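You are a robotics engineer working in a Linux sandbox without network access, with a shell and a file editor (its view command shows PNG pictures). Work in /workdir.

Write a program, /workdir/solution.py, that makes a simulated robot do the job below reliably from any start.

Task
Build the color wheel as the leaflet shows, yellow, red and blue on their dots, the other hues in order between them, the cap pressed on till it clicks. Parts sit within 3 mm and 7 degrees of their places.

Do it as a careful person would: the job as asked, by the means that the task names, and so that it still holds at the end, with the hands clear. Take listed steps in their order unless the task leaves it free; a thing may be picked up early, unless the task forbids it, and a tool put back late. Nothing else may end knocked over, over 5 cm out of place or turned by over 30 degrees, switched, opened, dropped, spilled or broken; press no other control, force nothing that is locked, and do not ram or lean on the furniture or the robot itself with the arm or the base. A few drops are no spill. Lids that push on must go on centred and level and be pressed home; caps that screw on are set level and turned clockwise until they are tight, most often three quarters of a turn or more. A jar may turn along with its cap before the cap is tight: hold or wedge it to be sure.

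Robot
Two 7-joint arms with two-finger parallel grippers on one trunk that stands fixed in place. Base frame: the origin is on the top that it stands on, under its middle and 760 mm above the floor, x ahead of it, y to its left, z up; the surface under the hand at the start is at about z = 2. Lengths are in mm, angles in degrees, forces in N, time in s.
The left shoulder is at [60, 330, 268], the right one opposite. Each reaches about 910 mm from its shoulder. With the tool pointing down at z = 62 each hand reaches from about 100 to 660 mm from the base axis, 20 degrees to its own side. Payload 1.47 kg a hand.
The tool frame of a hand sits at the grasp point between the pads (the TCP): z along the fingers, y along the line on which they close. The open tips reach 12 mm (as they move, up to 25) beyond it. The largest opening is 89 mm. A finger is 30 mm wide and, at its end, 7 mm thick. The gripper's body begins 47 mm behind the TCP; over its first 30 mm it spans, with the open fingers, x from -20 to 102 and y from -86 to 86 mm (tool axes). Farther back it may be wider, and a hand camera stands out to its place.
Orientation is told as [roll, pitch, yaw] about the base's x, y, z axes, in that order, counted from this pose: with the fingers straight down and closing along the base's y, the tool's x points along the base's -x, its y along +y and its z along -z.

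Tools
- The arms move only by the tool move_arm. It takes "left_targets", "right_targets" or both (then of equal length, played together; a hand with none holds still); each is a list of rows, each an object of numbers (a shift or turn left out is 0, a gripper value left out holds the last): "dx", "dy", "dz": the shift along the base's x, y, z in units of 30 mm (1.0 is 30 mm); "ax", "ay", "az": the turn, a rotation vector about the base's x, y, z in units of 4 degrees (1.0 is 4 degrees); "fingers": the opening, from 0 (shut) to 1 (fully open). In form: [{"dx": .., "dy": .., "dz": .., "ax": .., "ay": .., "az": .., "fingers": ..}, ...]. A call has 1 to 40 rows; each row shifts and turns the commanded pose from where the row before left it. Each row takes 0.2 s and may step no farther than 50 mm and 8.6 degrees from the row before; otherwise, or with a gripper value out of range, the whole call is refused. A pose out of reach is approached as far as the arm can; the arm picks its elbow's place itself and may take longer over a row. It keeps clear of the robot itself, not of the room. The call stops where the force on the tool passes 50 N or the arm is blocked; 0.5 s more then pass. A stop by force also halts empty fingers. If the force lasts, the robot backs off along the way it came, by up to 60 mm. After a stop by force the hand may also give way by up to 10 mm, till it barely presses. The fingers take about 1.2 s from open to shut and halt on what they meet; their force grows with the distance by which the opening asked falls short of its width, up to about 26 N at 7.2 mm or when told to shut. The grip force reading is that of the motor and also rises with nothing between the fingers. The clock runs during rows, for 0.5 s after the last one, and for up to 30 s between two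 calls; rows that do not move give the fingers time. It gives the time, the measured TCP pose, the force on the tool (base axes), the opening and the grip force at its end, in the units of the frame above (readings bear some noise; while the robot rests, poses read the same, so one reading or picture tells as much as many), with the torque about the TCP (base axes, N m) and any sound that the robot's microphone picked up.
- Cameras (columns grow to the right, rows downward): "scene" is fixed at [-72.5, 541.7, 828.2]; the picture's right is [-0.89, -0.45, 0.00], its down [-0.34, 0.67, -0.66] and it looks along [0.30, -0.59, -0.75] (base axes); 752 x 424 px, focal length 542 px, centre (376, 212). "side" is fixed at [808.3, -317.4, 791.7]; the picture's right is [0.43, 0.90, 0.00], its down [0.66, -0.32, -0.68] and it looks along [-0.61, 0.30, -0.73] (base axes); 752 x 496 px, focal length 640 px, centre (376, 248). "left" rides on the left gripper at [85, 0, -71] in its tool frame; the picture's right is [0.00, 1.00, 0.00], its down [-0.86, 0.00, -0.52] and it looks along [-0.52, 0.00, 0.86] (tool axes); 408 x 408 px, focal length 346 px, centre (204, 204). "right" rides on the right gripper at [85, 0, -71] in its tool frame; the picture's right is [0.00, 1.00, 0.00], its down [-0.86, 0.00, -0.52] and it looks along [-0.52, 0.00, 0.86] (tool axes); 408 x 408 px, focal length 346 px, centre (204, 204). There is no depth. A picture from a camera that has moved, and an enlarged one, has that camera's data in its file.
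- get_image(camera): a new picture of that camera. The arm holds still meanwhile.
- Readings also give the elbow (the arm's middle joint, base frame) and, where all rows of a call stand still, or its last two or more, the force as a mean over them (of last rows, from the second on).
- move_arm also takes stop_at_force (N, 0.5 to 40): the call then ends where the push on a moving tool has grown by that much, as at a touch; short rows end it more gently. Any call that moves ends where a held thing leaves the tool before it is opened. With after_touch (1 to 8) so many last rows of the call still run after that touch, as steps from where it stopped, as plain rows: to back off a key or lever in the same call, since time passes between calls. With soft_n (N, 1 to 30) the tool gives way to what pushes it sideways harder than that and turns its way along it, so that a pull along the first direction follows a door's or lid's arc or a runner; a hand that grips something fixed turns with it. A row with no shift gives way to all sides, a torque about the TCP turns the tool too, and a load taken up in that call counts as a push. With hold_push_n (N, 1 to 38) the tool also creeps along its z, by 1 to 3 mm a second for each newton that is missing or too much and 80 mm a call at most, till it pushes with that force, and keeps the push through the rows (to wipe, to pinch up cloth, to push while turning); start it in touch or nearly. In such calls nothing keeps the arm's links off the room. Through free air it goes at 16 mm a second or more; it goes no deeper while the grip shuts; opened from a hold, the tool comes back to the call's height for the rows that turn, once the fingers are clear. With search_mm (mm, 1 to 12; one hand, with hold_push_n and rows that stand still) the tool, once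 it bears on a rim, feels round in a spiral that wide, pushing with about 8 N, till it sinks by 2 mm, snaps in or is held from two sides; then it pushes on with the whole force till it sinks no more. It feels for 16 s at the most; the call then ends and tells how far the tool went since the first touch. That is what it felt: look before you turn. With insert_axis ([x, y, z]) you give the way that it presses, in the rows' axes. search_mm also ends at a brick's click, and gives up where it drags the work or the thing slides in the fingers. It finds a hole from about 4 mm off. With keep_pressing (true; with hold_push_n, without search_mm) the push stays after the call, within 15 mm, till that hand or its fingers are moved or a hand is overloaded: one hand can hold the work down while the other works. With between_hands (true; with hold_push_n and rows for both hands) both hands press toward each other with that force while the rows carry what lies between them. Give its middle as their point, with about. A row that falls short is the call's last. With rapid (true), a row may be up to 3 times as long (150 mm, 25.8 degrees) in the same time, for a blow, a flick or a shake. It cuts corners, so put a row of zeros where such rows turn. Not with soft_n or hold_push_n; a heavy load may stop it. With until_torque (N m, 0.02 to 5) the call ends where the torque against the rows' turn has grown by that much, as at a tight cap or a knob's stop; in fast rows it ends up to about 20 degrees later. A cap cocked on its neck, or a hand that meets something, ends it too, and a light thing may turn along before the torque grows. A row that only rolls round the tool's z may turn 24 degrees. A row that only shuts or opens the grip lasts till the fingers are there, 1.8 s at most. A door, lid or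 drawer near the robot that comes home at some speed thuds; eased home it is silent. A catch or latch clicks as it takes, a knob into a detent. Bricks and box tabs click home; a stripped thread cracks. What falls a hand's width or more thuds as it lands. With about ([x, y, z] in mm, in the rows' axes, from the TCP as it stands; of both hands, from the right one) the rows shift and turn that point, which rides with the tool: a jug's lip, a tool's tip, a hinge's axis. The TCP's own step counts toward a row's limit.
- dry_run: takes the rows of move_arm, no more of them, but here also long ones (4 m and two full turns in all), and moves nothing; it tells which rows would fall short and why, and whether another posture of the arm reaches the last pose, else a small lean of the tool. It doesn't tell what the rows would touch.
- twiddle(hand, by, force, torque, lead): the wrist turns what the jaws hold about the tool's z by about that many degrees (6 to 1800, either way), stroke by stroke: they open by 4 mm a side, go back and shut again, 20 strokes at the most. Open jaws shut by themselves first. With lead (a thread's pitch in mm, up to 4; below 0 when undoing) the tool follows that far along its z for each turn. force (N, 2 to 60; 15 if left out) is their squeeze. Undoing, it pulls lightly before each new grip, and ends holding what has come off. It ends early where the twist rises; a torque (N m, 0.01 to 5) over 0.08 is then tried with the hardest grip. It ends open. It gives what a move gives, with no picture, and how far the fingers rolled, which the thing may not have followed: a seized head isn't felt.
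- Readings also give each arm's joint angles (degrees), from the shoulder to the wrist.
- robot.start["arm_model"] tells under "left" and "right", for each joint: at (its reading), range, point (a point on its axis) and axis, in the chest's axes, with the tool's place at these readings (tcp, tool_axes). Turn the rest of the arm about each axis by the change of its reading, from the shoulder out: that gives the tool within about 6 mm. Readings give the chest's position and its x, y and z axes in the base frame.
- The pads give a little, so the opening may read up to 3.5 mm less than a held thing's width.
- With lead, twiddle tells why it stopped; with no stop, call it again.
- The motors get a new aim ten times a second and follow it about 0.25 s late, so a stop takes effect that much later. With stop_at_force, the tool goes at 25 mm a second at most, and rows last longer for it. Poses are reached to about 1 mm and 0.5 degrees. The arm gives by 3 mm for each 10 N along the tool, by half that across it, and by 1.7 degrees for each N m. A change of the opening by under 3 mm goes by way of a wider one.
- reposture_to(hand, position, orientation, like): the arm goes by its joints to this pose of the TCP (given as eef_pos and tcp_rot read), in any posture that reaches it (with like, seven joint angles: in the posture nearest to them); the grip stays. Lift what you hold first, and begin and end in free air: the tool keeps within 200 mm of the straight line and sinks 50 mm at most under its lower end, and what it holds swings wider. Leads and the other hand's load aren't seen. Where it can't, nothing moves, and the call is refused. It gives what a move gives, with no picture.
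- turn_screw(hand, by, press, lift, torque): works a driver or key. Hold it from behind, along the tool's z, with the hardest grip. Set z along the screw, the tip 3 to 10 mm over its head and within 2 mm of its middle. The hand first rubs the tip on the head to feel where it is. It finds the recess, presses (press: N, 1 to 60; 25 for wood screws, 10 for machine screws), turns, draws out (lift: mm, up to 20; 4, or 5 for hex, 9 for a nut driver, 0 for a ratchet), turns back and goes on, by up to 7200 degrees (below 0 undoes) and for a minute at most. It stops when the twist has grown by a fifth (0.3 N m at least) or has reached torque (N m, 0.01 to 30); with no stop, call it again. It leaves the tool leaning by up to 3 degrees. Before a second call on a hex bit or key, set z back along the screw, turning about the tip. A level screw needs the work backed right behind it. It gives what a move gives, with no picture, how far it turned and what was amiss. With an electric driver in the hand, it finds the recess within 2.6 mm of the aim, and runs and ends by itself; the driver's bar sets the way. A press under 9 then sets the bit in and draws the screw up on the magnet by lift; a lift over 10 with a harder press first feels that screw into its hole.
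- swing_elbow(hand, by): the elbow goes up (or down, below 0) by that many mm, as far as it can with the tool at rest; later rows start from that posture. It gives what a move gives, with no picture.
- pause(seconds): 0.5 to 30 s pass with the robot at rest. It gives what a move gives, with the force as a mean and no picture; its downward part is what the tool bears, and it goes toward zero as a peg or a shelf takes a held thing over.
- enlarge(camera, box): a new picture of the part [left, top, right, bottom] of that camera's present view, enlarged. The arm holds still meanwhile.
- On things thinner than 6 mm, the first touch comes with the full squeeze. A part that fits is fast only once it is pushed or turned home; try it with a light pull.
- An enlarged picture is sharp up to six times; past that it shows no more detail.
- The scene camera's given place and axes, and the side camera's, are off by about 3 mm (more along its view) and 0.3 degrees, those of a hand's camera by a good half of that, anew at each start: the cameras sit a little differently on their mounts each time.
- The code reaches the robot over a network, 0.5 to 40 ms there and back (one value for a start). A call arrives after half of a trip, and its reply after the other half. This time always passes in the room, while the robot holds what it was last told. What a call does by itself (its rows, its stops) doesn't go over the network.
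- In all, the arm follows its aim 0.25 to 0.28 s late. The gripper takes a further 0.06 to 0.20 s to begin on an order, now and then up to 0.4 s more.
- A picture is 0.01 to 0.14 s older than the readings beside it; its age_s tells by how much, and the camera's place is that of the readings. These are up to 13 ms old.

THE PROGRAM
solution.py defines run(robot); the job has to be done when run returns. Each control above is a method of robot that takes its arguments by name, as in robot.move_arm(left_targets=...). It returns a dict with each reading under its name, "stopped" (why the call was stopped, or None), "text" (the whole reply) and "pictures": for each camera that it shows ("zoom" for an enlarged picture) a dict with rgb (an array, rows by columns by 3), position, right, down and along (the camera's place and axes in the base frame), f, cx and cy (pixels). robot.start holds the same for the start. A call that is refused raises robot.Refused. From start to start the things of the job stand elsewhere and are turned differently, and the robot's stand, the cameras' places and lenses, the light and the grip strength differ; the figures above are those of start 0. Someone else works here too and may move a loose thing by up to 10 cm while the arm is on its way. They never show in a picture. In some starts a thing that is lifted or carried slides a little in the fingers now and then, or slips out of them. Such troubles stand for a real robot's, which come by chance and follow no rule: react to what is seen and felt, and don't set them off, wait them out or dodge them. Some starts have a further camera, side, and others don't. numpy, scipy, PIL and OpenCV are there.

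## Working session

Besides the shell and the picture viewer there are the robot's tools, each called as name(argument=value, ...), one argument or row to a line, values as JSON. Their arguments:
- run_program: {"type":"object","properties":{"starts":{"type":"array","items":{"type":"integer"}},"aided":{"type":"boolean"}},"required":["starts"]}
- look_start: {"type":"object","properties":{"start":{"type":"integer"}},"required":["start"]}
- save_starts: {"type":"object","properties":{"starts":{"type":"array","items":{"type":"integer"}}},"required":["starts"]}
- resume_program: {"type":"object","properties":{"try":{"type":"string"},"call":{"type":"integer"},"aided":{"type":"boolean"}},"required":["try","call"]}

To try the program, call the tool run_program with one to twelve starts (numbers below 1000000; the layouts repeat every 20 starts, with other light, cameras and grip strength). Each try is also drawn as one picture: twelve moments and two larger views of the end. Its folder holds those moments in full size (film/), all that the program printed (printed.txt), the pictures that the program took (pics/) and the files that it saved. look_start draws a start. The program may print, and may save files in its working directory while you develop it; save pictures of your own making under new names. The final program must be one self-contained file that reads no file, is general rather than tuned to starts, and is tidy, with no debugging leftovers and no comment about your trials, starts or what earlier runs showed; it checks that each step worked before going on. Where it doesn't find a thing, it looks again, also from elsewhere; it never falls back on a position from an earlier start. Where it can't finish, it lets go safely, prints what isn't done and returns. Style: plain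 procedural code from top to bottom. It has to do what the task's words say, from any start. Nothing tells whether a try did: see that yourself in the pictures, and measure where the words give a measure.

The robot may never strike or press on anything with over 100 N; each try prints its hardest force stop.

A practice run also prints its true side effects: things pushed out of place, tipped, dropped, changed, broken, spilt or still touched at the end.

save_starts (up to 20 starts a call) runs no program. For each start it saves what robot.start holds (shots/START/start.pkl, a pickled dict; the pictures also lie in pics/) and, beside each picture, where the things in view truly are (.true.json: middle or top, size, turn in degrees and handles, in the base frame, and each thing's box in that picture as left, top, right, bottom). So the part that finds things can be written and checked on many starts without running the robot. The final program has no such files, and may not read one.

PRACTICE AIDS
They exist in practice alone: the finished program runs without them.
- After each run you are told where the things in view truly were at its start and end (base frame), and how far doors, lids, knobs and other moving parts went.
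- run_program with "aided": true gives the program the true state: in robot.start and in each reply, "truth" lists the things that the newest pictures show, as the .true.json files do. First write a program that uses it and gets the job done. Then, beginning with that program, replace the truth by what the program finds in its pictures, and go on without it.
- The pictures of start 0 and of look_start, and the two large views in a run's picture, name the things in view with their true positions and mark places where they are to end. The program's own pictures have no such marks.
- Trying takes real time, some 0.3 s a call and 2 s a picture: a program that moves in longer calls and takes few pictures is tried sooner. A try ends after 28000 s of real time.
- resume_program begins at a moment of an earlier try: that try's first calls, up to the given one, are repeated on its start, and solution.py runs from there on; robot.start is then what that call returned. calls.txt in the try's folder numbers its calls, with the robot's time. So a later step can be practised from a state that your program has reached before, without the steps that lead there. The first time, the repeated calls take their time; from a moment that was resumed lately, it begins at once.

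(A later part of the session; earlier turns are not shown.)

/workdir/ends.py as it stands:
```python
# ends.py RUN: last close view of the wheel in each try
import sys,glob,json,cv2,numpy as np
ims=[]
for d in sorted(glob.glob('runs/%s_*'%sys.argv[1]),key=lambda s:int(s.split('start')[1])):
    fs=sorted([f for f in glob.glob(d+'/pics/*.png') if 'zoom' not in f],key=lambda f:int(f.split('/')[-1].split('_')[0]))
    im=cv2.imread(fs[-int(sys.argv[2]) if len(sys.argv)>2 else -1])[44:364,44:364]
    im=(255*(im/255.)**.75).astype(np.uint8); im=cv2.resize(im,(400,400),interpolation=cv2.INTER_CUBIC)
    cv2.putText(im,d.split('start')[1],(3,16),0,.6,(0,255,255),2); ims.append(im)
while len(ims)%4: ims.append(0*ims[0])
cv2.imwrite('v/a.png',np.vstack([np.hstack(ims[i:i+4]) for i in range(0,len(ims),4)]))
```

run_program(
  starts=[188,189,190,191,192,193,194,195,196,197,198,199],
)

```text
start 188: the program ran to its end; ended at 4439 s after 2662 calls; force stops 0; side effects: empty pan tipped; empty pan was pushed out of place; empty pan was pushed out of place; picture: runs/044_start188/film.png
truly, at the start (base frame, mm): color wheel base middle [263.0, -17.0, 35.0], turned 3.0 degrees; yellow tile middle [267.0, 265.0, 23.0], turned -90.0 degrees; amber tile middle [341.0, 186.0, 21.0], turned -128.0 degrees; orange tile middle [209.0, 320.0, 23.0], turned 90.0 degrees; vermilion tile middle [325.0, 375.0, 21.0], turned -80.0 degrees; red tile middle [209.0, 210.0, 23.0], turned -105.0 degrees; magenta tile middle [325.0, 320.0, 21.0], turned -105.0 degrees; violet tile middle [179.0, 391.0, 23.0], turned -70.0 degrees; indigo tile middle [267.0, 320.0, 21.0], turned -98.0 degrees; blue tile middle [325.0, 265.0, 23.0], turned 80.0 degrees; teal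 tile middle [209.0, 265.0, 21.0], turned -80.0 degrees; green tile middle [267.0, 210.0, 23.0], turned 90.0 degrees; lime tile middle [267.0, 375.0, 21.0], turned 80.0 degrees; yellow center piece middle [265.0, -213.0, 23.0], turned -90.0 degrees; red center piece middle [326.0, -170.0, 23.0], turned 78.0 degrees; blue center piece middle [207.0, -213.0, 23.0], turned -90.0 degrees
truly, at the end (base frame, mm): color wheel base middle [256.0, -30.0, 35.0], turned 3.0 degrees; yellow tile middle [252.0, 37.0, 33.0], turned 3.0 degrees; amber tile middle [286.0, 30.0, 31.0], turned -27.0 degrees; orange tile middle [312.0, 7.0, 33.0], turned -57.0 degrees; vermilion tile middle [322.0, -26.0, 31.0], turned -87.0 degrees; red tile middle [315.0, -60.0, 33.0], turned -117.0 degrees; magenta tile middle [292.0, -86.0, 31.0], turned -147.0 degrees; violet tile middle [260.0, -97.0, 33.0], turned -177.0 degrees; indigo tile middle [226.0, -90.0, 31.0], turned 153.0 degrees; blue tile middle [200.0, -67.0, 33.0], turned 123.0 degrees; teal tile middle [189.0, -34.0, 31.0], turned 93.0 degrees; green tile middle [196.0, 0.0, 33.0], turned 63.0 degrees; lime tile middle [219.0, 26.0, 31.0], turned 33.0 degrees; yellow center piece middle [254.0, 0.0, 33.0], turned 3.0 degrees; red center piece middle [282.0, -43.0, 33.0], turned -117.0 degrees; blue center piece middle [231.0, -46.0, 33.0], turned 123.0 degrees
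The color wheel is built.

start 189: the program ran to its end; ended at 1185 s after 785 calls; force stops 0; side effects: none; picture: runs/044_start189/film.png
truly, at the start (base frame, mm): color wheel base middle [240.0, -69.0, 34.0], turned -179.0 degrees; yellow tile middle [267.0, 165.0, 23.0], turned -90.0 degrees; amber tile middle [333.0, 95.0, 21.0], turned 25.0 degrees; orange tile middle [209.0, 220.0, 23.0], turned 90.0 degrees; vermilion tile middle [325.0, 275.0, 21.0], turned -80.0 degrees; red tile middle [209.0, 110.0, 23.0], turned -105.0 degrees; magenta tile middle [325.0, 220.0, 21.0], turned -105.0 degrees; violet tile middle [213.0, 294.0, 23.0], turned 175.0 degrees; indigo tile middle [267.0, 220.0, 21.0], turned -98.0 degrees; blue tile middle [325.0, 165.0, 23.0], turned 80.0 degrees; teal tile middle [209.0, 165.0, 21.0], turned -80.0 degrees; green tile middle [267.0, 110.0, 23.0], turned 90.0 degrees; lime tile middle [267.0, 275.0, 21.0], turned 80.0 degrees; yellow center piece middle [265.0, -290.0, 23.0], turned -94.0 degrees; red center piece middle [322.0, -294.0, 23.0], turned -94.0 degrees; blue center piece middle [179.0, -274.0, 23.0], turned -150.0 degrees
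truly, at the end (base frame, mm): color wheel base middle [240.0, -70.0, 34.0], turned -179.0 degrees; yellow tile middle [241.0, -136.0, 32.0], turned -179.0 degrees; amber tile middle [207.0, -128.0, 30.0], turned 150.0 degrees; orange tile middle [182.0, -104.0, 31.0], turned 120.0 degrees; vermilion tile middle [173.0, -71.0, 29.0], turned 91.0 degrees; red tile middle [181.0, -37.0, 31.0], turned 61.0 degrees; magenta tile middle [205.0, -12.0, 30.0], turned 31.0 degrees; violet tile middle [239.0, -3.0, 32.0], turned 1.0 degrees; indigo tile middle [273.0, -12.0, 31.0], turned -29.0 degrees; blue tile middle [297.0, -36.0, 33.0], turned -59.0 degrees; teal tile middle [306.0, -69.0, 31.0], turned -89.0 degrees; green tile middle [298.0, -102.0, 33.0], turned -119.0 degrees; lime tile middle [274.0, -128.0, 31.0], turned -149.0 degrees; yellow center piece middle [240.0, -100.0, 32.0], turned -179.0 degrees; red center piece middle [214.0, -55.0, 31.0], turned 61.0 degrees; blue center piece middle [265.0, -55.0, 32.0], turned -59.0 degrees
The color wheel is built.

start 190: the program ran to its end; ended at 1313 s after 877 calls; force stops 0; side effects: none; picture: runs/044_start190/film.png
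truly, at the start (base frame, mm): color wheel base middle [267.0, -90.0, 35.0], turned -90.0 degrees; yellow tile middle [267.0, 165.0, 23.0], turned -90.0 degrees; amber tile middle [325.0, 110.0, 21.0], turned -98.0 degrees; orange tile middle [209.0, 220.0, 23.0], turned 90.0 degrees; vermilion tile middle [325.0, 275.0, 21.0], turned -80.0 degrees; red tile middle [169.0, 96.0, 20.0], turned 67.0 degrees; magenta tile middle [325.0, 220.0, 21.0], turned -105.0 degrees; violet tile middle [209.0, 275.0, 23.0], turned -90.0 degrees; indigo tile middle [267.0, 220.0, 21.0], turned -98.0 degrees; blue tile middle [325.0, 165.0, 23.0], turned 80.0 degrees; teal tile middle [209.0, 165.0, 21.0], turned -80.0 degrees; green tile middle [267.0, 110.0, 23.0], turned 90.0 degrees; lime tile middle [267.0, 275.0, 21.0], turned 80.0 degrees; yellow center piece middle [265.0, -313.0, 23.0], turned -90.0 degrees; red center piece middle [323.0, -313.0, 23.0], turned -90.0 degrees; blue center piece middle [178.0, -266.0, 23.0], turned 107.0 degrees
truly, at the end (base frame, mm): color wheel base middle [267.0, -90.0, 35.0], turned -90.0 degrees; yellow tile middle [334.0, -90.0, 33.0], turned -90.0 degrees; amber tile middle [325.0, -124.0, 31.0], turned -120.0 degrees; orange tile middle [301.0, -148.0, 33.0], turned -151.0 degrees; vermilion tile middle [267.0, -156.0, 31.0], turned 180.0 degrees; red tile middle [234.0, -148.0, 33.0], turned 150.0 degrees; magenta tile middle [209.0, -124.0, 31.0], turned 120.0 degrees; violet tile middle [200.0, -91.0, 33.0], turned 90.0 degrees; indigo tile middle [209.0, -56.0, 31.0], turned 60.0 degrees; blue tile middle [233.0, -32.0, 33.0], turned 30.0 degrees; teal tile middle [267.0, -23.0, 31.0], turned 0.0 degrees; green tile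 middle [300.0, -32.0, 33.0], turned -30.0 degrees; lime tile middle [326.0, -57.0, 31.0], turned -60.0 degrees; yellow center piece middle [297.0, -90.0, 33.0], turned -90.0 degrees; red center piece middle [253.0, -116.0, 33.0], turned 150.0 degrees; blue center piece middle [252.0, -64.0, 33.0], turned 30.0 degrees
The color wheel is built.

start 191: the program ran to its end; ended at 1261 s after 870 calls; force stops 0; side effects: none; picture: runs/044_start191/film.png
truly, at the start (base frame, mm): color wheel base middle [235.0, -33.0, 35.0], turned -106.0 degrees; yellow tile middle [267.0, 215.0, 23.0], turned -90.0 degrees; amber tile middle [325.0, 160.0, 21.0], turned -98.0 degrees; orange tile middle [183.0, 270.0, 23.0], turned -15.0 degrees; vermilion tile middle [335.0, 366.0, 17.0], turned 144.0 degrees; red tile middle [211.0, 119.0, 19.0], turned -60.0 degrees; magenta tile middle [325.0, 270.0, 21.0], turned -105.0 degrees; violet tile middle [180.0, 365.0, 19.0], turned 161.0 degrees; indigo tile middle [267.0, 270.0, 21.0], turned -98.0 degrees; blue tile middle [325.0, 215.0, 23.0], turned 80.0 degrees; teal tile middle [209.0, 215.0, 21.0], turned -80.0 degrees; green tile middle [267.0, 160.0, 23.0], turned 90.0 degrees; lime tile middle [275.0, 344.0, 21.0], turned -94.0 degrees; yellow center piece middle [252.0, -250.0, 23.0], turned -95.0 degrees; red center piece middle [317.0, -242.0, 23.0], turned 67.0 degrees; blue center piece middle [173.0, -268.0, 23.0], turned 82.0 degrees
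truly, at the end (base frame, mm): color wheel base middle [235.0, -34.0, 35.0], turned -106.0 degrees; yellow tile middle [299.0, -52.0, 33.0], turned -105.0 degrees; amber tile middle [282.0, -81.0, 31.0], turned -136.0 degrees; orange tile middle [251.0, -99.0, 33.0], turned -166.0 degrees; vermilion tile middle [217.0, -98.0, 31.0], turned 164.0 degrees; red tile middle [187.0, -80.0, 32.0], turned 134.0 degrees; magenta tile middle [170.0, -50.0, 31.0], turned 104.0 degrees; violet tile middle [170.0, -16.0, 32.0], turned 74.0 degrees; indigo tile middle [188.0, 14.0, 31.0], turned 44.0 degrees; blue tile middle [218.0, 31.0, 33.0], turned 14.0 degrees; teal tile middle [252.0, 30.0, 31.0], turned -16.0 degrees; green tile middle [282.0, 13.0, 33.0], turned -46.0 degrees; lime tile middle [299.0, -17.0, 31.0], turned -76.0 degrees; yellow center piece middle [263.0, -42.0, 33.0], turned -105.0 degrees; red center piece middle [214.0, -54.0, 33.0], turned 134.0 degrees; blue center piece middle [227.0, -5.0, 33.0], turned 14.0 degrees
The color wheel is built.

start 192: the program ran to its end; ended at 1235 s after 854 calls; force stops 0; side effects: none; picture: runs/044_start192/film.png
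truly, at the start (base frame, mm): color wheel base middle [267.0, 2.0, 35.0], turned -90.0 degrees; yellow tile middle [267.0, 265.0, 23.0], turned -90.0 degrees; amber tile middle [325.0, 210.0, 21.0], turned -98.0 degrees; orange tile middle [209.0, 320.0, 23.0], turned 90.0 degrees; vermilion tile middle [325.0, 375.0, 21.0], turned -80.0 degrees; red tile middle [209.0, 210.0, 23.0], turned -105.0 degrees; magenta tile middle [325.0, 320.0, 21.0], turned -105.0 degrees; violet tile middle [165.0, 377.0, 18.0], turned -174.0 degrees; indigo tile middle [267.0, 320.0, 21.0], turned -98.0 degrees; blue tile middle [325.0, 265.0, 23.0], turned 80.0 degrees; teal tile middle [209.0, 265.0, 21.0], turned -80.0 degrees; green tile middle [267.0, 210.0, 23.0], turned 90.0 degrees; lime tile middle [267.0, 375.0, 21.0], turned 80.0 degrees; yellow center piece middle [265.0, -213.0, 23.0], turned -90.0 degrees; red center piece middle [325.0, -148.0, 21.0], turned -79.0 degrees; blue center piece middle [207.0, -213.0, 23.0], turned -90.0 degrees
truly, at the end (base frame, mm): color wheel base middle [267.0, 2.0, 35.0], turned -90.0 degrees; yellow tile middle [333.0, 2.0, 33.0], turned -90.0 degrees; amber tile middle [325.0, -32.0, 31.0], turned -120.0 degrees; orange tile middle [300.0, -55.0, 33.0], turned -149.0 degrees; vermilion tile middle [267.0, -64.0, 31.0], turned 180.0 degrees; red tile middle [234.0, -56.0, 33.0], turned 150.0 degrees; magenta tile middle [209.0, -32.0, 31.0], turned 121.0 degrees; violet tile middle [199.0, 2.0, 33.0], turned 90.0 degrees; indigo tile middle [208.0, 35.0, 31.0], turned 60.0 degrees; blue tile middle [233.0, 60.0, 33.0], turned 30.0 degrees; teal tile middle [266.0, 69.0, 31.0], turned 0.0 degrees; green tile middle [300.0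, 60.0, 33.0], turned -30.0 degrees; lime tile middle [324.0, 35.0, 31.0], turned -60.0 degrees; yellow center piece middle [297.0, 3.0, 33.0], turned -90.0 degrees; red center piece middle [252.0, -23.0, 33.0], turned 150.0 degrees; blue center piece middle [251.0, 28.0, 33.0], turned 30.0 degrees
The color wheel is built.

start 193: the program ran to its end; ended at 1180 s after 798 calls; force stops 0; side effects: none; picture: runs/044_start193/film.png
truly, at the start (base frame, mm): color wheel base middle [222.0, 22.0, 34.0], turned 97.0 degrees; yellow tile middle [267.0, 265.0, 23.0], turned -90.0 degrees; amber tile middle [332.0, 186.0, 21.0], turned -127.0 degrees; orange tile middle [179.0, 327.0, 23.0], turned -178.0 degrees; vermilion tile middle [334.0, 389.0, 21.0], turned 18.0 degrees; red tile middle [209.0, 211.0, 23.0], turned -105.0 degrees; magenta tile middle [325.0, 321.0, 21.0], turned -105.0 degrees; violet tile middle [182.0, 414.0, 20.0], turned 154.0 degrees; indigo tile middle [267.0, 321.0, 21.0], turned -98.0 degrees; blue tile middle [325.0, 265.0, 23.0], turned 80.0 degrees; teal tile middle [209.0, 265.0, 21.0], turned -80.0 degrees; green tile middle [267.0, 210.0, 23.0], turned 90.0 degrees; lime tile middle [267.0, 375.0, 21.0], turned 80.0 degrees; yellow center piece middle [262.0, -199.0, 23.0], turned -91.0 degrees; red center piece middle [320.0, -200.0, 23.0], turned -91.0 degrees; blue center piece middle [167.0, -198.0, 20.0], turned -86.0 degrees
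truly, at the end (base frame, mm): color wheel base middle [223.0, 22.0, 34.0], turned 97.0 degrees; yellow tile middle [156.0, 14.0, 30.0], turned 97.0 degrees; amber tile middle [161.0, 49.0, 29.0], turned 67.0 degrees; orange tile middle [182.0, 75.0, 31.0], turned 37.0 degrees; vermilion tile middle [214.0, 88.0, 30.0], turned 7.0 degrees; red tile middle [249.0, 84.0, 32.0], turned -23.0 degrees; magenta tile middle [276.0, 62.0, 31.0], turned -54.0 degrees; violet tile middle [289.0, 29.0, 33.0], turned -83.0 degrees; indigo tile middle [284.0, -4.0, 31.0], turned -113.0 degrees; blue tile middle [262.0, -31.0, 32.0], turned -143.0 degrees; teal tile middle [230.0, -44.0, 30.0], turned -174.0 degrees; green tile middle [196.0, -40.0, 31.0], turned 157.0 degrees; lime tile middle [169.0, -18.0, 29.0], turned 126.0 degrees; yellow center piece middle [193.0, 18.0, 31.0], turned 97.0 degrees; red center piece middle [234.0, 50.0, 32.0], turned -23.0 degrees; blue center piece middle [240.0, -2.0, 32.0], turned -143.0 degrees
The color wheel is built.

start 194: the program ran to its end; ended at 1357 s after 908 calls; force stops 0; side effects: none; picture: runs/044_start194/film.png
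truly, at the start (base frame, mm): color wheel base middle [220.0, -60.0, 34.0], turned 70.0 degrees; yellow tile middle [267.0, 165.0, 23.0], turned -90.0 degrees; amber tile middle [325.0, 110.0, 21.0], turned -98.0 degrees; orange tile middle [209.0, 220.0, 23.0], turned 90.0 degrees; vermilion tile middle [325.0, 275.0, 21.0], turned -80.0 degrees; red tile middle [209.0, 110.0, 23.0], turned -105.0 degrees; magenta tile middle [325.0, 220.0, 21.0], turned -105.0 degrees; violet tile middle [162.0, 280.0, 18.0], turned 104.0 degrees; indigo tile middle [267.0, 220.0, 21.0], turned -98.0 degrees; blue tile middle [325.0, 165.0, 23.0], turned 80.0 degrees; teal tile middle [209.0, 165.0, 21.0], turned -80.0 degrees; green tile middle [267.0, 110.0, 23.0], turned 90.0 degrees; lime tile middle [267.0, 316.0, 17.0], turned 118.0 degrees; yellow center piece middle [262.0, -274.0, 23.0], turned 92.0 degrees; red center piece middle [328.0, -240.0, 20.0], turned -92.0 degrees; blue center piece middle [169.0, -304.0, 21.0], turned 140.0 degrees
truly, at the end (base frame, mm): color wheel base middle [220.0, -60.0, 34.0], turned 70.0 degrees; yellow tile middle [157.0, -36.0, 30.0], turned 70.0 degrees; amber tile middle [177.0, -9.0, 29.0], turned 40.0 degrees; orange tile middle [209.0, 7.0, 31.0], turned 10.0 degrees; vermilion tile middle [243.0, 3.0, 30.0], turned -20.0 degrees; red tile middle [271.0, -17.0, 32.0], turned -50.0 degrees; magenta tile middle [286.0, -48.0, 31.0], turned -80.0 degrees; violet tile middle [283.0, -83.0, 33.0], turned -110.0 degrees; indigo tile middle [263.0, -110.0, 31.0], turned -140.0 degrees; blue tile middle [231.0, -126.0, 32.0], turned -170.0 degrees; teal tile middle [197.0, -122.0, 30.0], turned 160.0 degrees; green tile middle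 [168.0, -102.0, 31.0], turned 130.0 degrees; lime tile middle [155.0, -71.0, 29.0], turned 100.0 degrees; yellow center piece middle [192.0, -50.0, 31.0], turned 70.0 degrees; red center piece middle [243.0, -41.0, 32.0], turned -50.0 degrees; blue center piece middle [225.0, -89.0, 32.0], turned -170.0 degrees
The color wheel is built.

start 195: the program ran to its end; ended at 1367 s after 898 calls; force stops 0; side effects: none; picture: runs/044_start195/film.png
truly, at the start (base frame, mm): color wheel base middle [267.0, 60.0, 35.0], turned -90.0 degrees; yellow tile middle [267.0, 315.0, 23.0], turned -90.0 degrees; amber tile middle [339.0, 251.0, 21.0], turned 119.0 degrees; orange tile middle [209.0, 370.0, 23.0], turned 90.0 degrees; vermilion tile middle [325.0, 425.0, 21.0], turned -80.0 degrees; red tile middle [183.0, 219.0, 19.0], turned -53.0 degrees; magenta tile middle [325.0, 370.0, 21.0], turned -105.0 degrees; violet tile middle [189.0, 438.0, 23.0], turned -42.0 degrees; indigo tile middle [267.0, 370.0, 21.0], turned -98.0 degrees; blue tile middle [325.0, 315.0, 23.0], turned 80.0 degrees; teal tile middle [209.0, 315.0, 21.0], turned -80.0 degrees; green tile middle [267.0, 260.0, 23.0], turned 90.0 degrees; lime tile middle [259.0, 461.0, 19.0], turned 39.0 degrees; yellow center piece middle [265.0, -163.0, 23.0], turned -90.0 degrees; red center piece middle [303.0, -80.0, 15.0], turned 17.0 degrees; blue center piece middle [207.0, -163.0, 23.0], turned -90.0 degrees
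truly, at the end (base frame, mm): color wheel base middle [266.0, 57.0, 35.0], turned -90.0 degrees; yellow tile middle [332.0, 57.0, 33.0], turned -90.0 degrees; amber tile middle [323.0, 24.0, 31.0], turned -119.0 degrees; orange tile middle [300.0, 0.0, 33.0], turned -150.0 degrees; vermilion tile middle [266.0, -10.0, 31.0], turned 180.0 degrees; red tile middle [233.0, -1.0, 33.0], turned 150.0 degrees; magenta tile middle [208.0, 24.0, 31.0], turned 120.0 degrees; violet tile middle [199.0, 57.0, 33.0], turned 90.0 degrees; indigo tile middle [207.0, 90.0, 31.0], turned 60.0 degrees; blue tile middle [232.0, 115.0, 33.0], turned 30.0 degrees; teal tile middle [265.0, 124.0, 31.0], turned 0.0 degrees; green tile middle [299.0, 115.0, 33.0], turned -30.0 degrees; lime tile middle [323.0, 91.0, 31.0], turned -60.0 degrees; yellow center piece middle [296.0, 57.0, 33.0], turned -90.0 degrees; red center piece middle [251.0, 31.0, 33.0], turned 150.0 degrees; blue center piece middle [250.0, 83.0, 33.0], turned 31.0 degrees
The color wheel is built.

start 196: the program ran to its end; ended at 1154 s after 783 calls; force stops 0; side effects: none; picture: runs/044_start196/film.png
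truly, at the start (base frame, mm): color wheel base middle [233.0, -7.0, 35.0], turned 162.0 degrees; yellow tile middle [267.0, 265.0, 23.0], turned -90.0 degrees; amber tile middle [338.0, 195.0, 21.0], turned 19.0 degrees; orange tile middle [209.0, 320.0, 23.0], turned 90.0 degrees; vermilion tile middle [325.0, 375.0, 21.0], turned -80.0 degrees; red tile middle [209.0, 210.0, 23.0], turned -105.0 degrees; magenta tile middle [325.0, 320.0, 21.0], turned -105.0 degrees; violet tile middle [209.0, 375.0, 23.0], turned -90.0 degrees; indigo tile middle [267.0, 320.0, 21.0], turned -98.0 degrees; blue tile middle [325.0, 265.0, 23.0], turned 80.0 degrees; teal tile middle [209.0, 265.0, 21.0], turned -80.0 degrees; green tile middle [267.0, 210.0, 23.0], turned 90.0 degrees; lime tile middle [268.0, 383.0, 21.0], turned 83.0 degrees; yellow center piece middle [265.0, -213.0, 23.0], turned -90.0 degrees; red center piece middle [323.0, -213.0, 23.0], turned -90.0 degrees; blue center piece middle [165.0, -183.0, 19.0], turned -124.0 degrees
truly, at the end (base frame, mm): color wheel base middle [234.0, -7.0, 35.0], turned 162.0 degrees; yellow tile middle [213.0, -70.0, 32.0], turned 162.0 degrees; amber tile middle [184.0, -51.0, 31.0], turned 132.0 degrees; orange tile middle [169.0, -21.0, 32.0], turned 102.0 degrees; vermilion tile middle [170.0, 15.0, 31.0], turned 72.0 degrees; red tile middle [189.0, 43.0, 33.0], turned 42.0 degrees; magenta tile middle [220.0, 58.0, 31.0], turned 11.0 degrees; violet tile middle [256.0, 57.0, 33.0], turned -18.0 degrees; indigo tile middle [284.0, 37.0, 31.0], turned -49.0 degrees; blue tile middle [299.0, 6.0, 33.0], turned -78.0 degrees; teal tile middle [297.0, -28.0, 31.0], turned -109.0 degrees; green tile middle [279.0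, -57.0, 33.0], turned -138.0 degrees; lime tile middle [247.0, -73.0, 31.0], turned -169.0 degrees; yellow center piece middle [225.0, -35.0, 33.0], turned 161.0 degrees; red center piece middle [215.0, 15.0, 33.0], turned 42.0 degrees; blue center piece middle [264.0, -1.0, 33.0], turned -78.0 degrees
The color wheel is built.

start 197: the program ran to its end; ended at 1500 s after 954 calls; force stops 0; side effects: none; picture: runs/044_start197/film.png
truly, at the start (base frame, mm): color wheel base middle [268.0, -194.0, 35.0], turned -89.0 degrees; yellow tile middle [267.0, 65.0, 23.0], turned -90.0 degrees; amber tile middle [363.0, -31.0, 18.0], turned -107.0 degrees; orange tile middle [209.0, 120.0, 23.0], turned 90.0 degrees; vermilion tile middle [331.0, 192.0, 21.0], turned -96.0 degrees; red tile middle [185.0, -35.0, 17.0], turned -81.0 degrees; magenta tile middle [342.0, 125.0, 21.0], turned 96.0 degrees; violet tile middle [162.0, 182.0, 18.0], turned 75.0 degrees; indigo tile middle [267.0, 120.0, 21.0], turned -98.0 degrees; blue tile middle [325.0, 65.0, 23.0], turned 80.0 degrees; teal tile middle [208.0, 23.0, 21.0], turned -9.0 degrees; green tile middle [290.0, -28.0, 20.0], turned 33.0 degrees; lime tile middle [267.0, 175.0, 21.0], turned 80.0 degrees; yellow center piece middle [268.0, -346.0, 20.0], turned -88.0 degrees; red center piece middle [316.0, -435.0, 23.0], turned 179.0 degrees; blue center piece middle [207.0, -413.0, 23.0], turned -90.0 degrees
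truly, at the end (base frame, mm): color wheel base middle [269.0, -195.0, 35.0], turned -89.0 degrees; yellow tile middle [336.0, -193.0, 33.0], turned -89.0 degrees; amber tile middle [328.0, -227.0, 31.0], turned -119.0 degrees; orange tile middle [304.0, -252.0, 33.0], turned -149.0 degrees; vermilion tile middle [270.0, -262.0, 31.0], turned -179.0 degrees; red tile middle [236.0, -253.0, 33.0], turned 151.0 degrees; magenta tile middle [212.0, -229.0, 31.0], turned 121.0 degrees; violet tile middle [202.0, -195.0, 33.0], turned 91.0 degrees; indigo tile middle [210.0, -162.0, 31.0], turned 61.0 degrees; blue tile middle [234.0, -138.0, 33.0], turned 31.0 degrees; teal tile middle [268.0, -128.0, 31.0], turned 1.0 degrees; green tile middle [302.0, -136.0, 33.0], turned -29.0 degrees; lime tile middle [326.0, -160.0, 31.0], turned -59.0 degrees; yellow center piece middle [299.0, -194.0, 33.0], turned -89.0 degrees; red center piece middle [254.0, -220.0, 33.0], turned 151.0 degrees; blue center piece middle [254.0, -169.0, 33.0], turned 31.0 degrees
The color wheel is built.

start 198: the program ran to its end; ended at 1323 s after 883 calls; force stops 0; side effects: none; picture: runs/044_start198/film.png
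truly, at the start (base frame, mm): color wheel base middle [222.0, -6.0, 34.0], turned 158.0 degrees; yellow tile middle [267.0, 265.0, 23.0], turned -90.0 degrees; amber tile middle [320.0, 201.0, 21.0], turned -15.0 degrees; orange tile middle [209.0, 320.0, 23.0], turned 90.0 degrees; vermilion tile middle [325.0, 375.0, 21.0], turned -80.0 degrees; red tile middle [202.0, 181.0, 23.0], turned -100.0 degrees; magenta tile middle [325.0, 320.0, 21.0], turned -105.0 degrees; violet tile middle [181.0, 416.0, 19.0], turned -7.0 degrees; indigo tile middle [267.0, 320.0, 21.0], turned -98.0 degrees; blue tile middle [325.0, 265.0, 23.0], turned 80.0 degrees; teal tile middle [167.0, 241.0, 17.0], turned -89.0 degrees; green tile middle [267.0, 210.0, 23.0], turned 90.0 degrees; lime tile middle [267.0, 375.0, 21.0], turned 80.0 degrees; yellow center piece middle [265.0, -213.0, 23.0], turned -90.0 degrees; red center piece middle [323.0, -213.0, 23.0], turned -90.0 degrees; blue center piece middle [207.0, -213.0, 23.0], turned -90.0 degrees
truly, at the end (base frame, mm): color wheel base middle [222.0, -6.0, 34.0], turned 157.0 degrees; yellow tile middle [196.0, -68.0, 32.0], turned 157.0 degrees; amber tile middle [169.0, -47.0, 30.0], turned 127.0 degrees; orange tile middle [156.0, -14.0, 31.0], turned 97.0 degrees; vermilion tile middle [160.0, 20.0, 29.0], turned 67.0 degrees; red tile middle [181.0, 48.0, 31.0], turned 37.0 degrees; magenta tile middle [214.0, 60.0, 30.0], turned 8.0 degrees; violet tile middle [247.0, 56.0, 32.0], turned -23.0 degrees; indigo tile middle [274.0, 34.0, 31.0], turned -53.0 degrees; blue tile middle [288.0, 2.0, 33.0], turned -83.0 degrees; teal tile middle [283.0, -31.0, 31.0], turned -113.0 degrees; green tile middle [262.0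, -59.0, 33.0], turned -142.0 degrees; lime tile middle [231.0, -72.0, 31.0], turned -173.0 degrees; yellow center piece middle [210.0, -34.0, 32.0], turned 158.0 degrees; red center piece middle [203.0, 18.0, 31.0], turned 37.0 degrees; blue center piece middle [251.0, -2.0, 32.0], turned -82.0 degrees
The color wheel is built.

start 199: the program ran to its end; ended at 1384 s after 893 calls; force stops 0; side effects: none; picture: runs/044_start199/film.png
truly, at the start (base frame, mm): color wheel base middle [234.0, -73.0, 34.0], turned 87.0 degrees; yellow tile middle [267.0, 165.0, 23.0], turned -90.0 degrees; amber tile middle [328.0, 94.0, 21.0], turned 87.0 degrees; orange tile middle [165.0, 211.0, 18.0], turned -112.0 degrees; vermilion tile middle [325.0, 275.0, 21.0], turned -80.0 degrees; red tile middle [204.0, 90.0, 23.0], turned 0.0 degrees; magenta tile middle [325.0, 220.0, 21.0], turned -105.0 degrees; violet tile middle [206.0, 293.0, 23.0], turned 26.0 degrees; indigo tile middle [267.0, 220.0, 21.0], turned -98.0 degrees; blue tile middle [325.0, 165.0, 23.0], turned 80.0 degrees; teal tile middle [217.0, 143.0, 21.0], turned 175.0 degrees; green tile middle [267.0, 110.0, 23.0], turned 90.0 degrees; lime tile middle [267.0, 275.0, 21.0], turned 80.0 degrees; yellow center piece middle [268.0, -309.0, 23.0], turned -90.0 degrees; red center piece middle [326.0, -309.0, 23.0], turned -90.0 degrees; blue center piece middle [210.0, -309.0, 23.0], turned -90.0 degrees
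truly, at the end (base frame, mm): color wheel base middle [235.0, -73.0, 34.0], turned 87.0 degrees; yellow tile middle [169.0, -70.0, 30.0], turned 87.0 degrees; amber tile middle [179.0, -37.0, 29.0], turned 57.0 degrees; orange tile middle [205.0, -14.0, 31.0], turned 27.0 degrees; vermilion tile middle [239.0, -7.0, 30.0], turned -3.0 degrees; red tile middle [271.0, -17.0, 32.0], turned -33.0 degrees; magenta tile middle [295.0, -43.0, 31.0], turned -63.0 degrees; violet tile middle [302.0, -77.0, 33.0], turned -93.0 degrees; indigo tile middle [291.0, -109.0, 31.0], turned -123.0 degrees; blue tile middle [266.0, -132.0, 32.0], turned -152.0 degrees; teal tile middle [233.0, -140.0, 30.0], turned 177.0 degrees; green tile middle [199.0, -129.0, 31.0], turned 147.0 degrees; lime tile middle [176.0, -103.0, 29.0], turned 117.0 degrees; yellow center piece middle [206.0, -71.0, 31.0], turned 87.0 degrees; red center piece middle [251.0, -48.0, 32.0], turned -33.0 degrees; blue center piece middle [249.0, -100.0, 32.0], turned -153.0 degrees
The color wheel is built.
```

```bash
cd /workdir; cmp solution.py cand_044.py && echo same; python ends.py 044
```

```text
same
```

View /workdir/v/a.png

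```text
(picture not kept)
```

View /workdir/runs/044_start188/film.png

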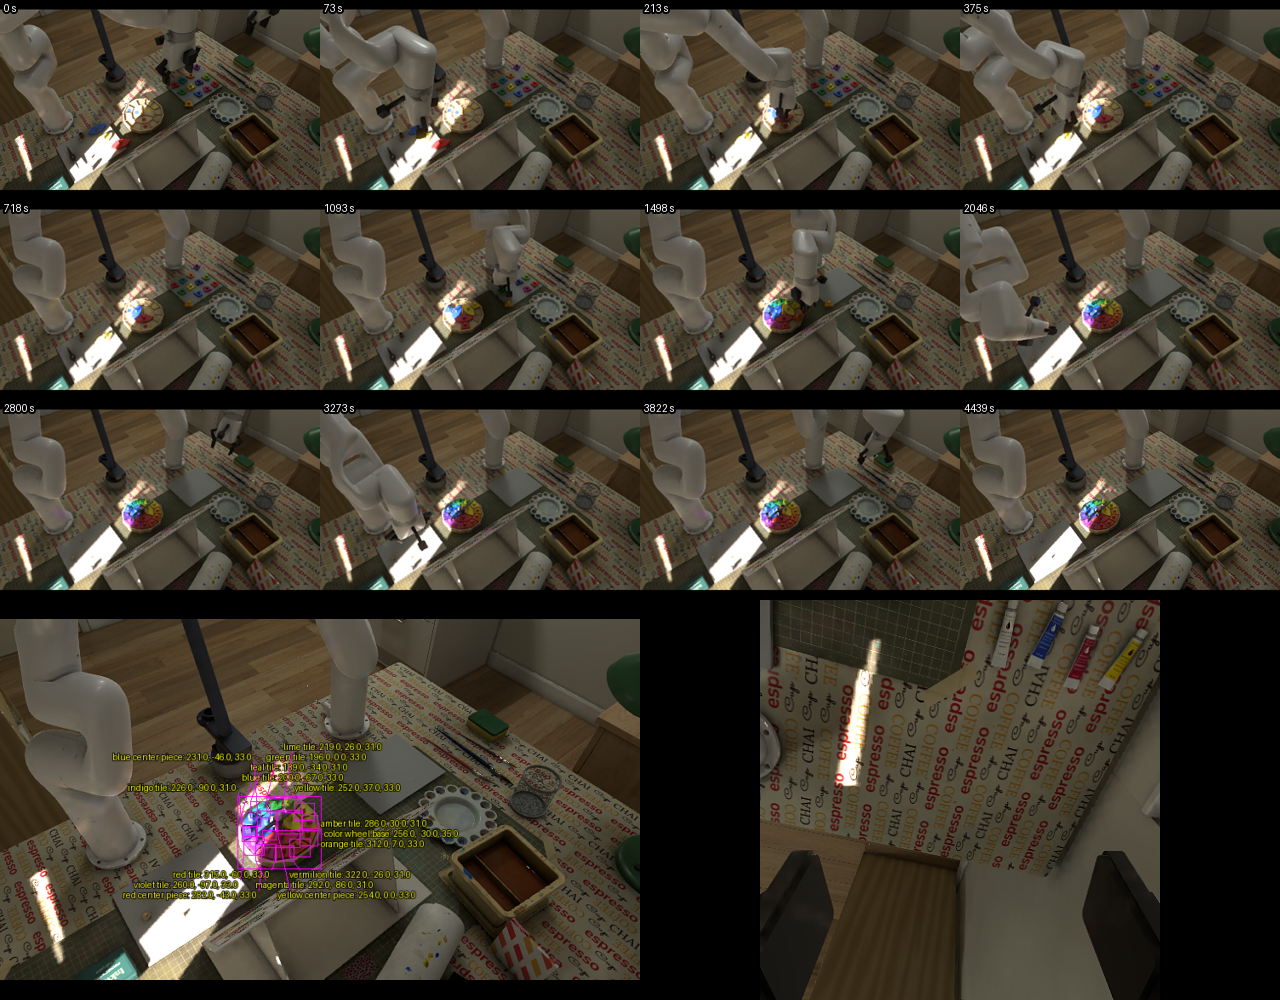

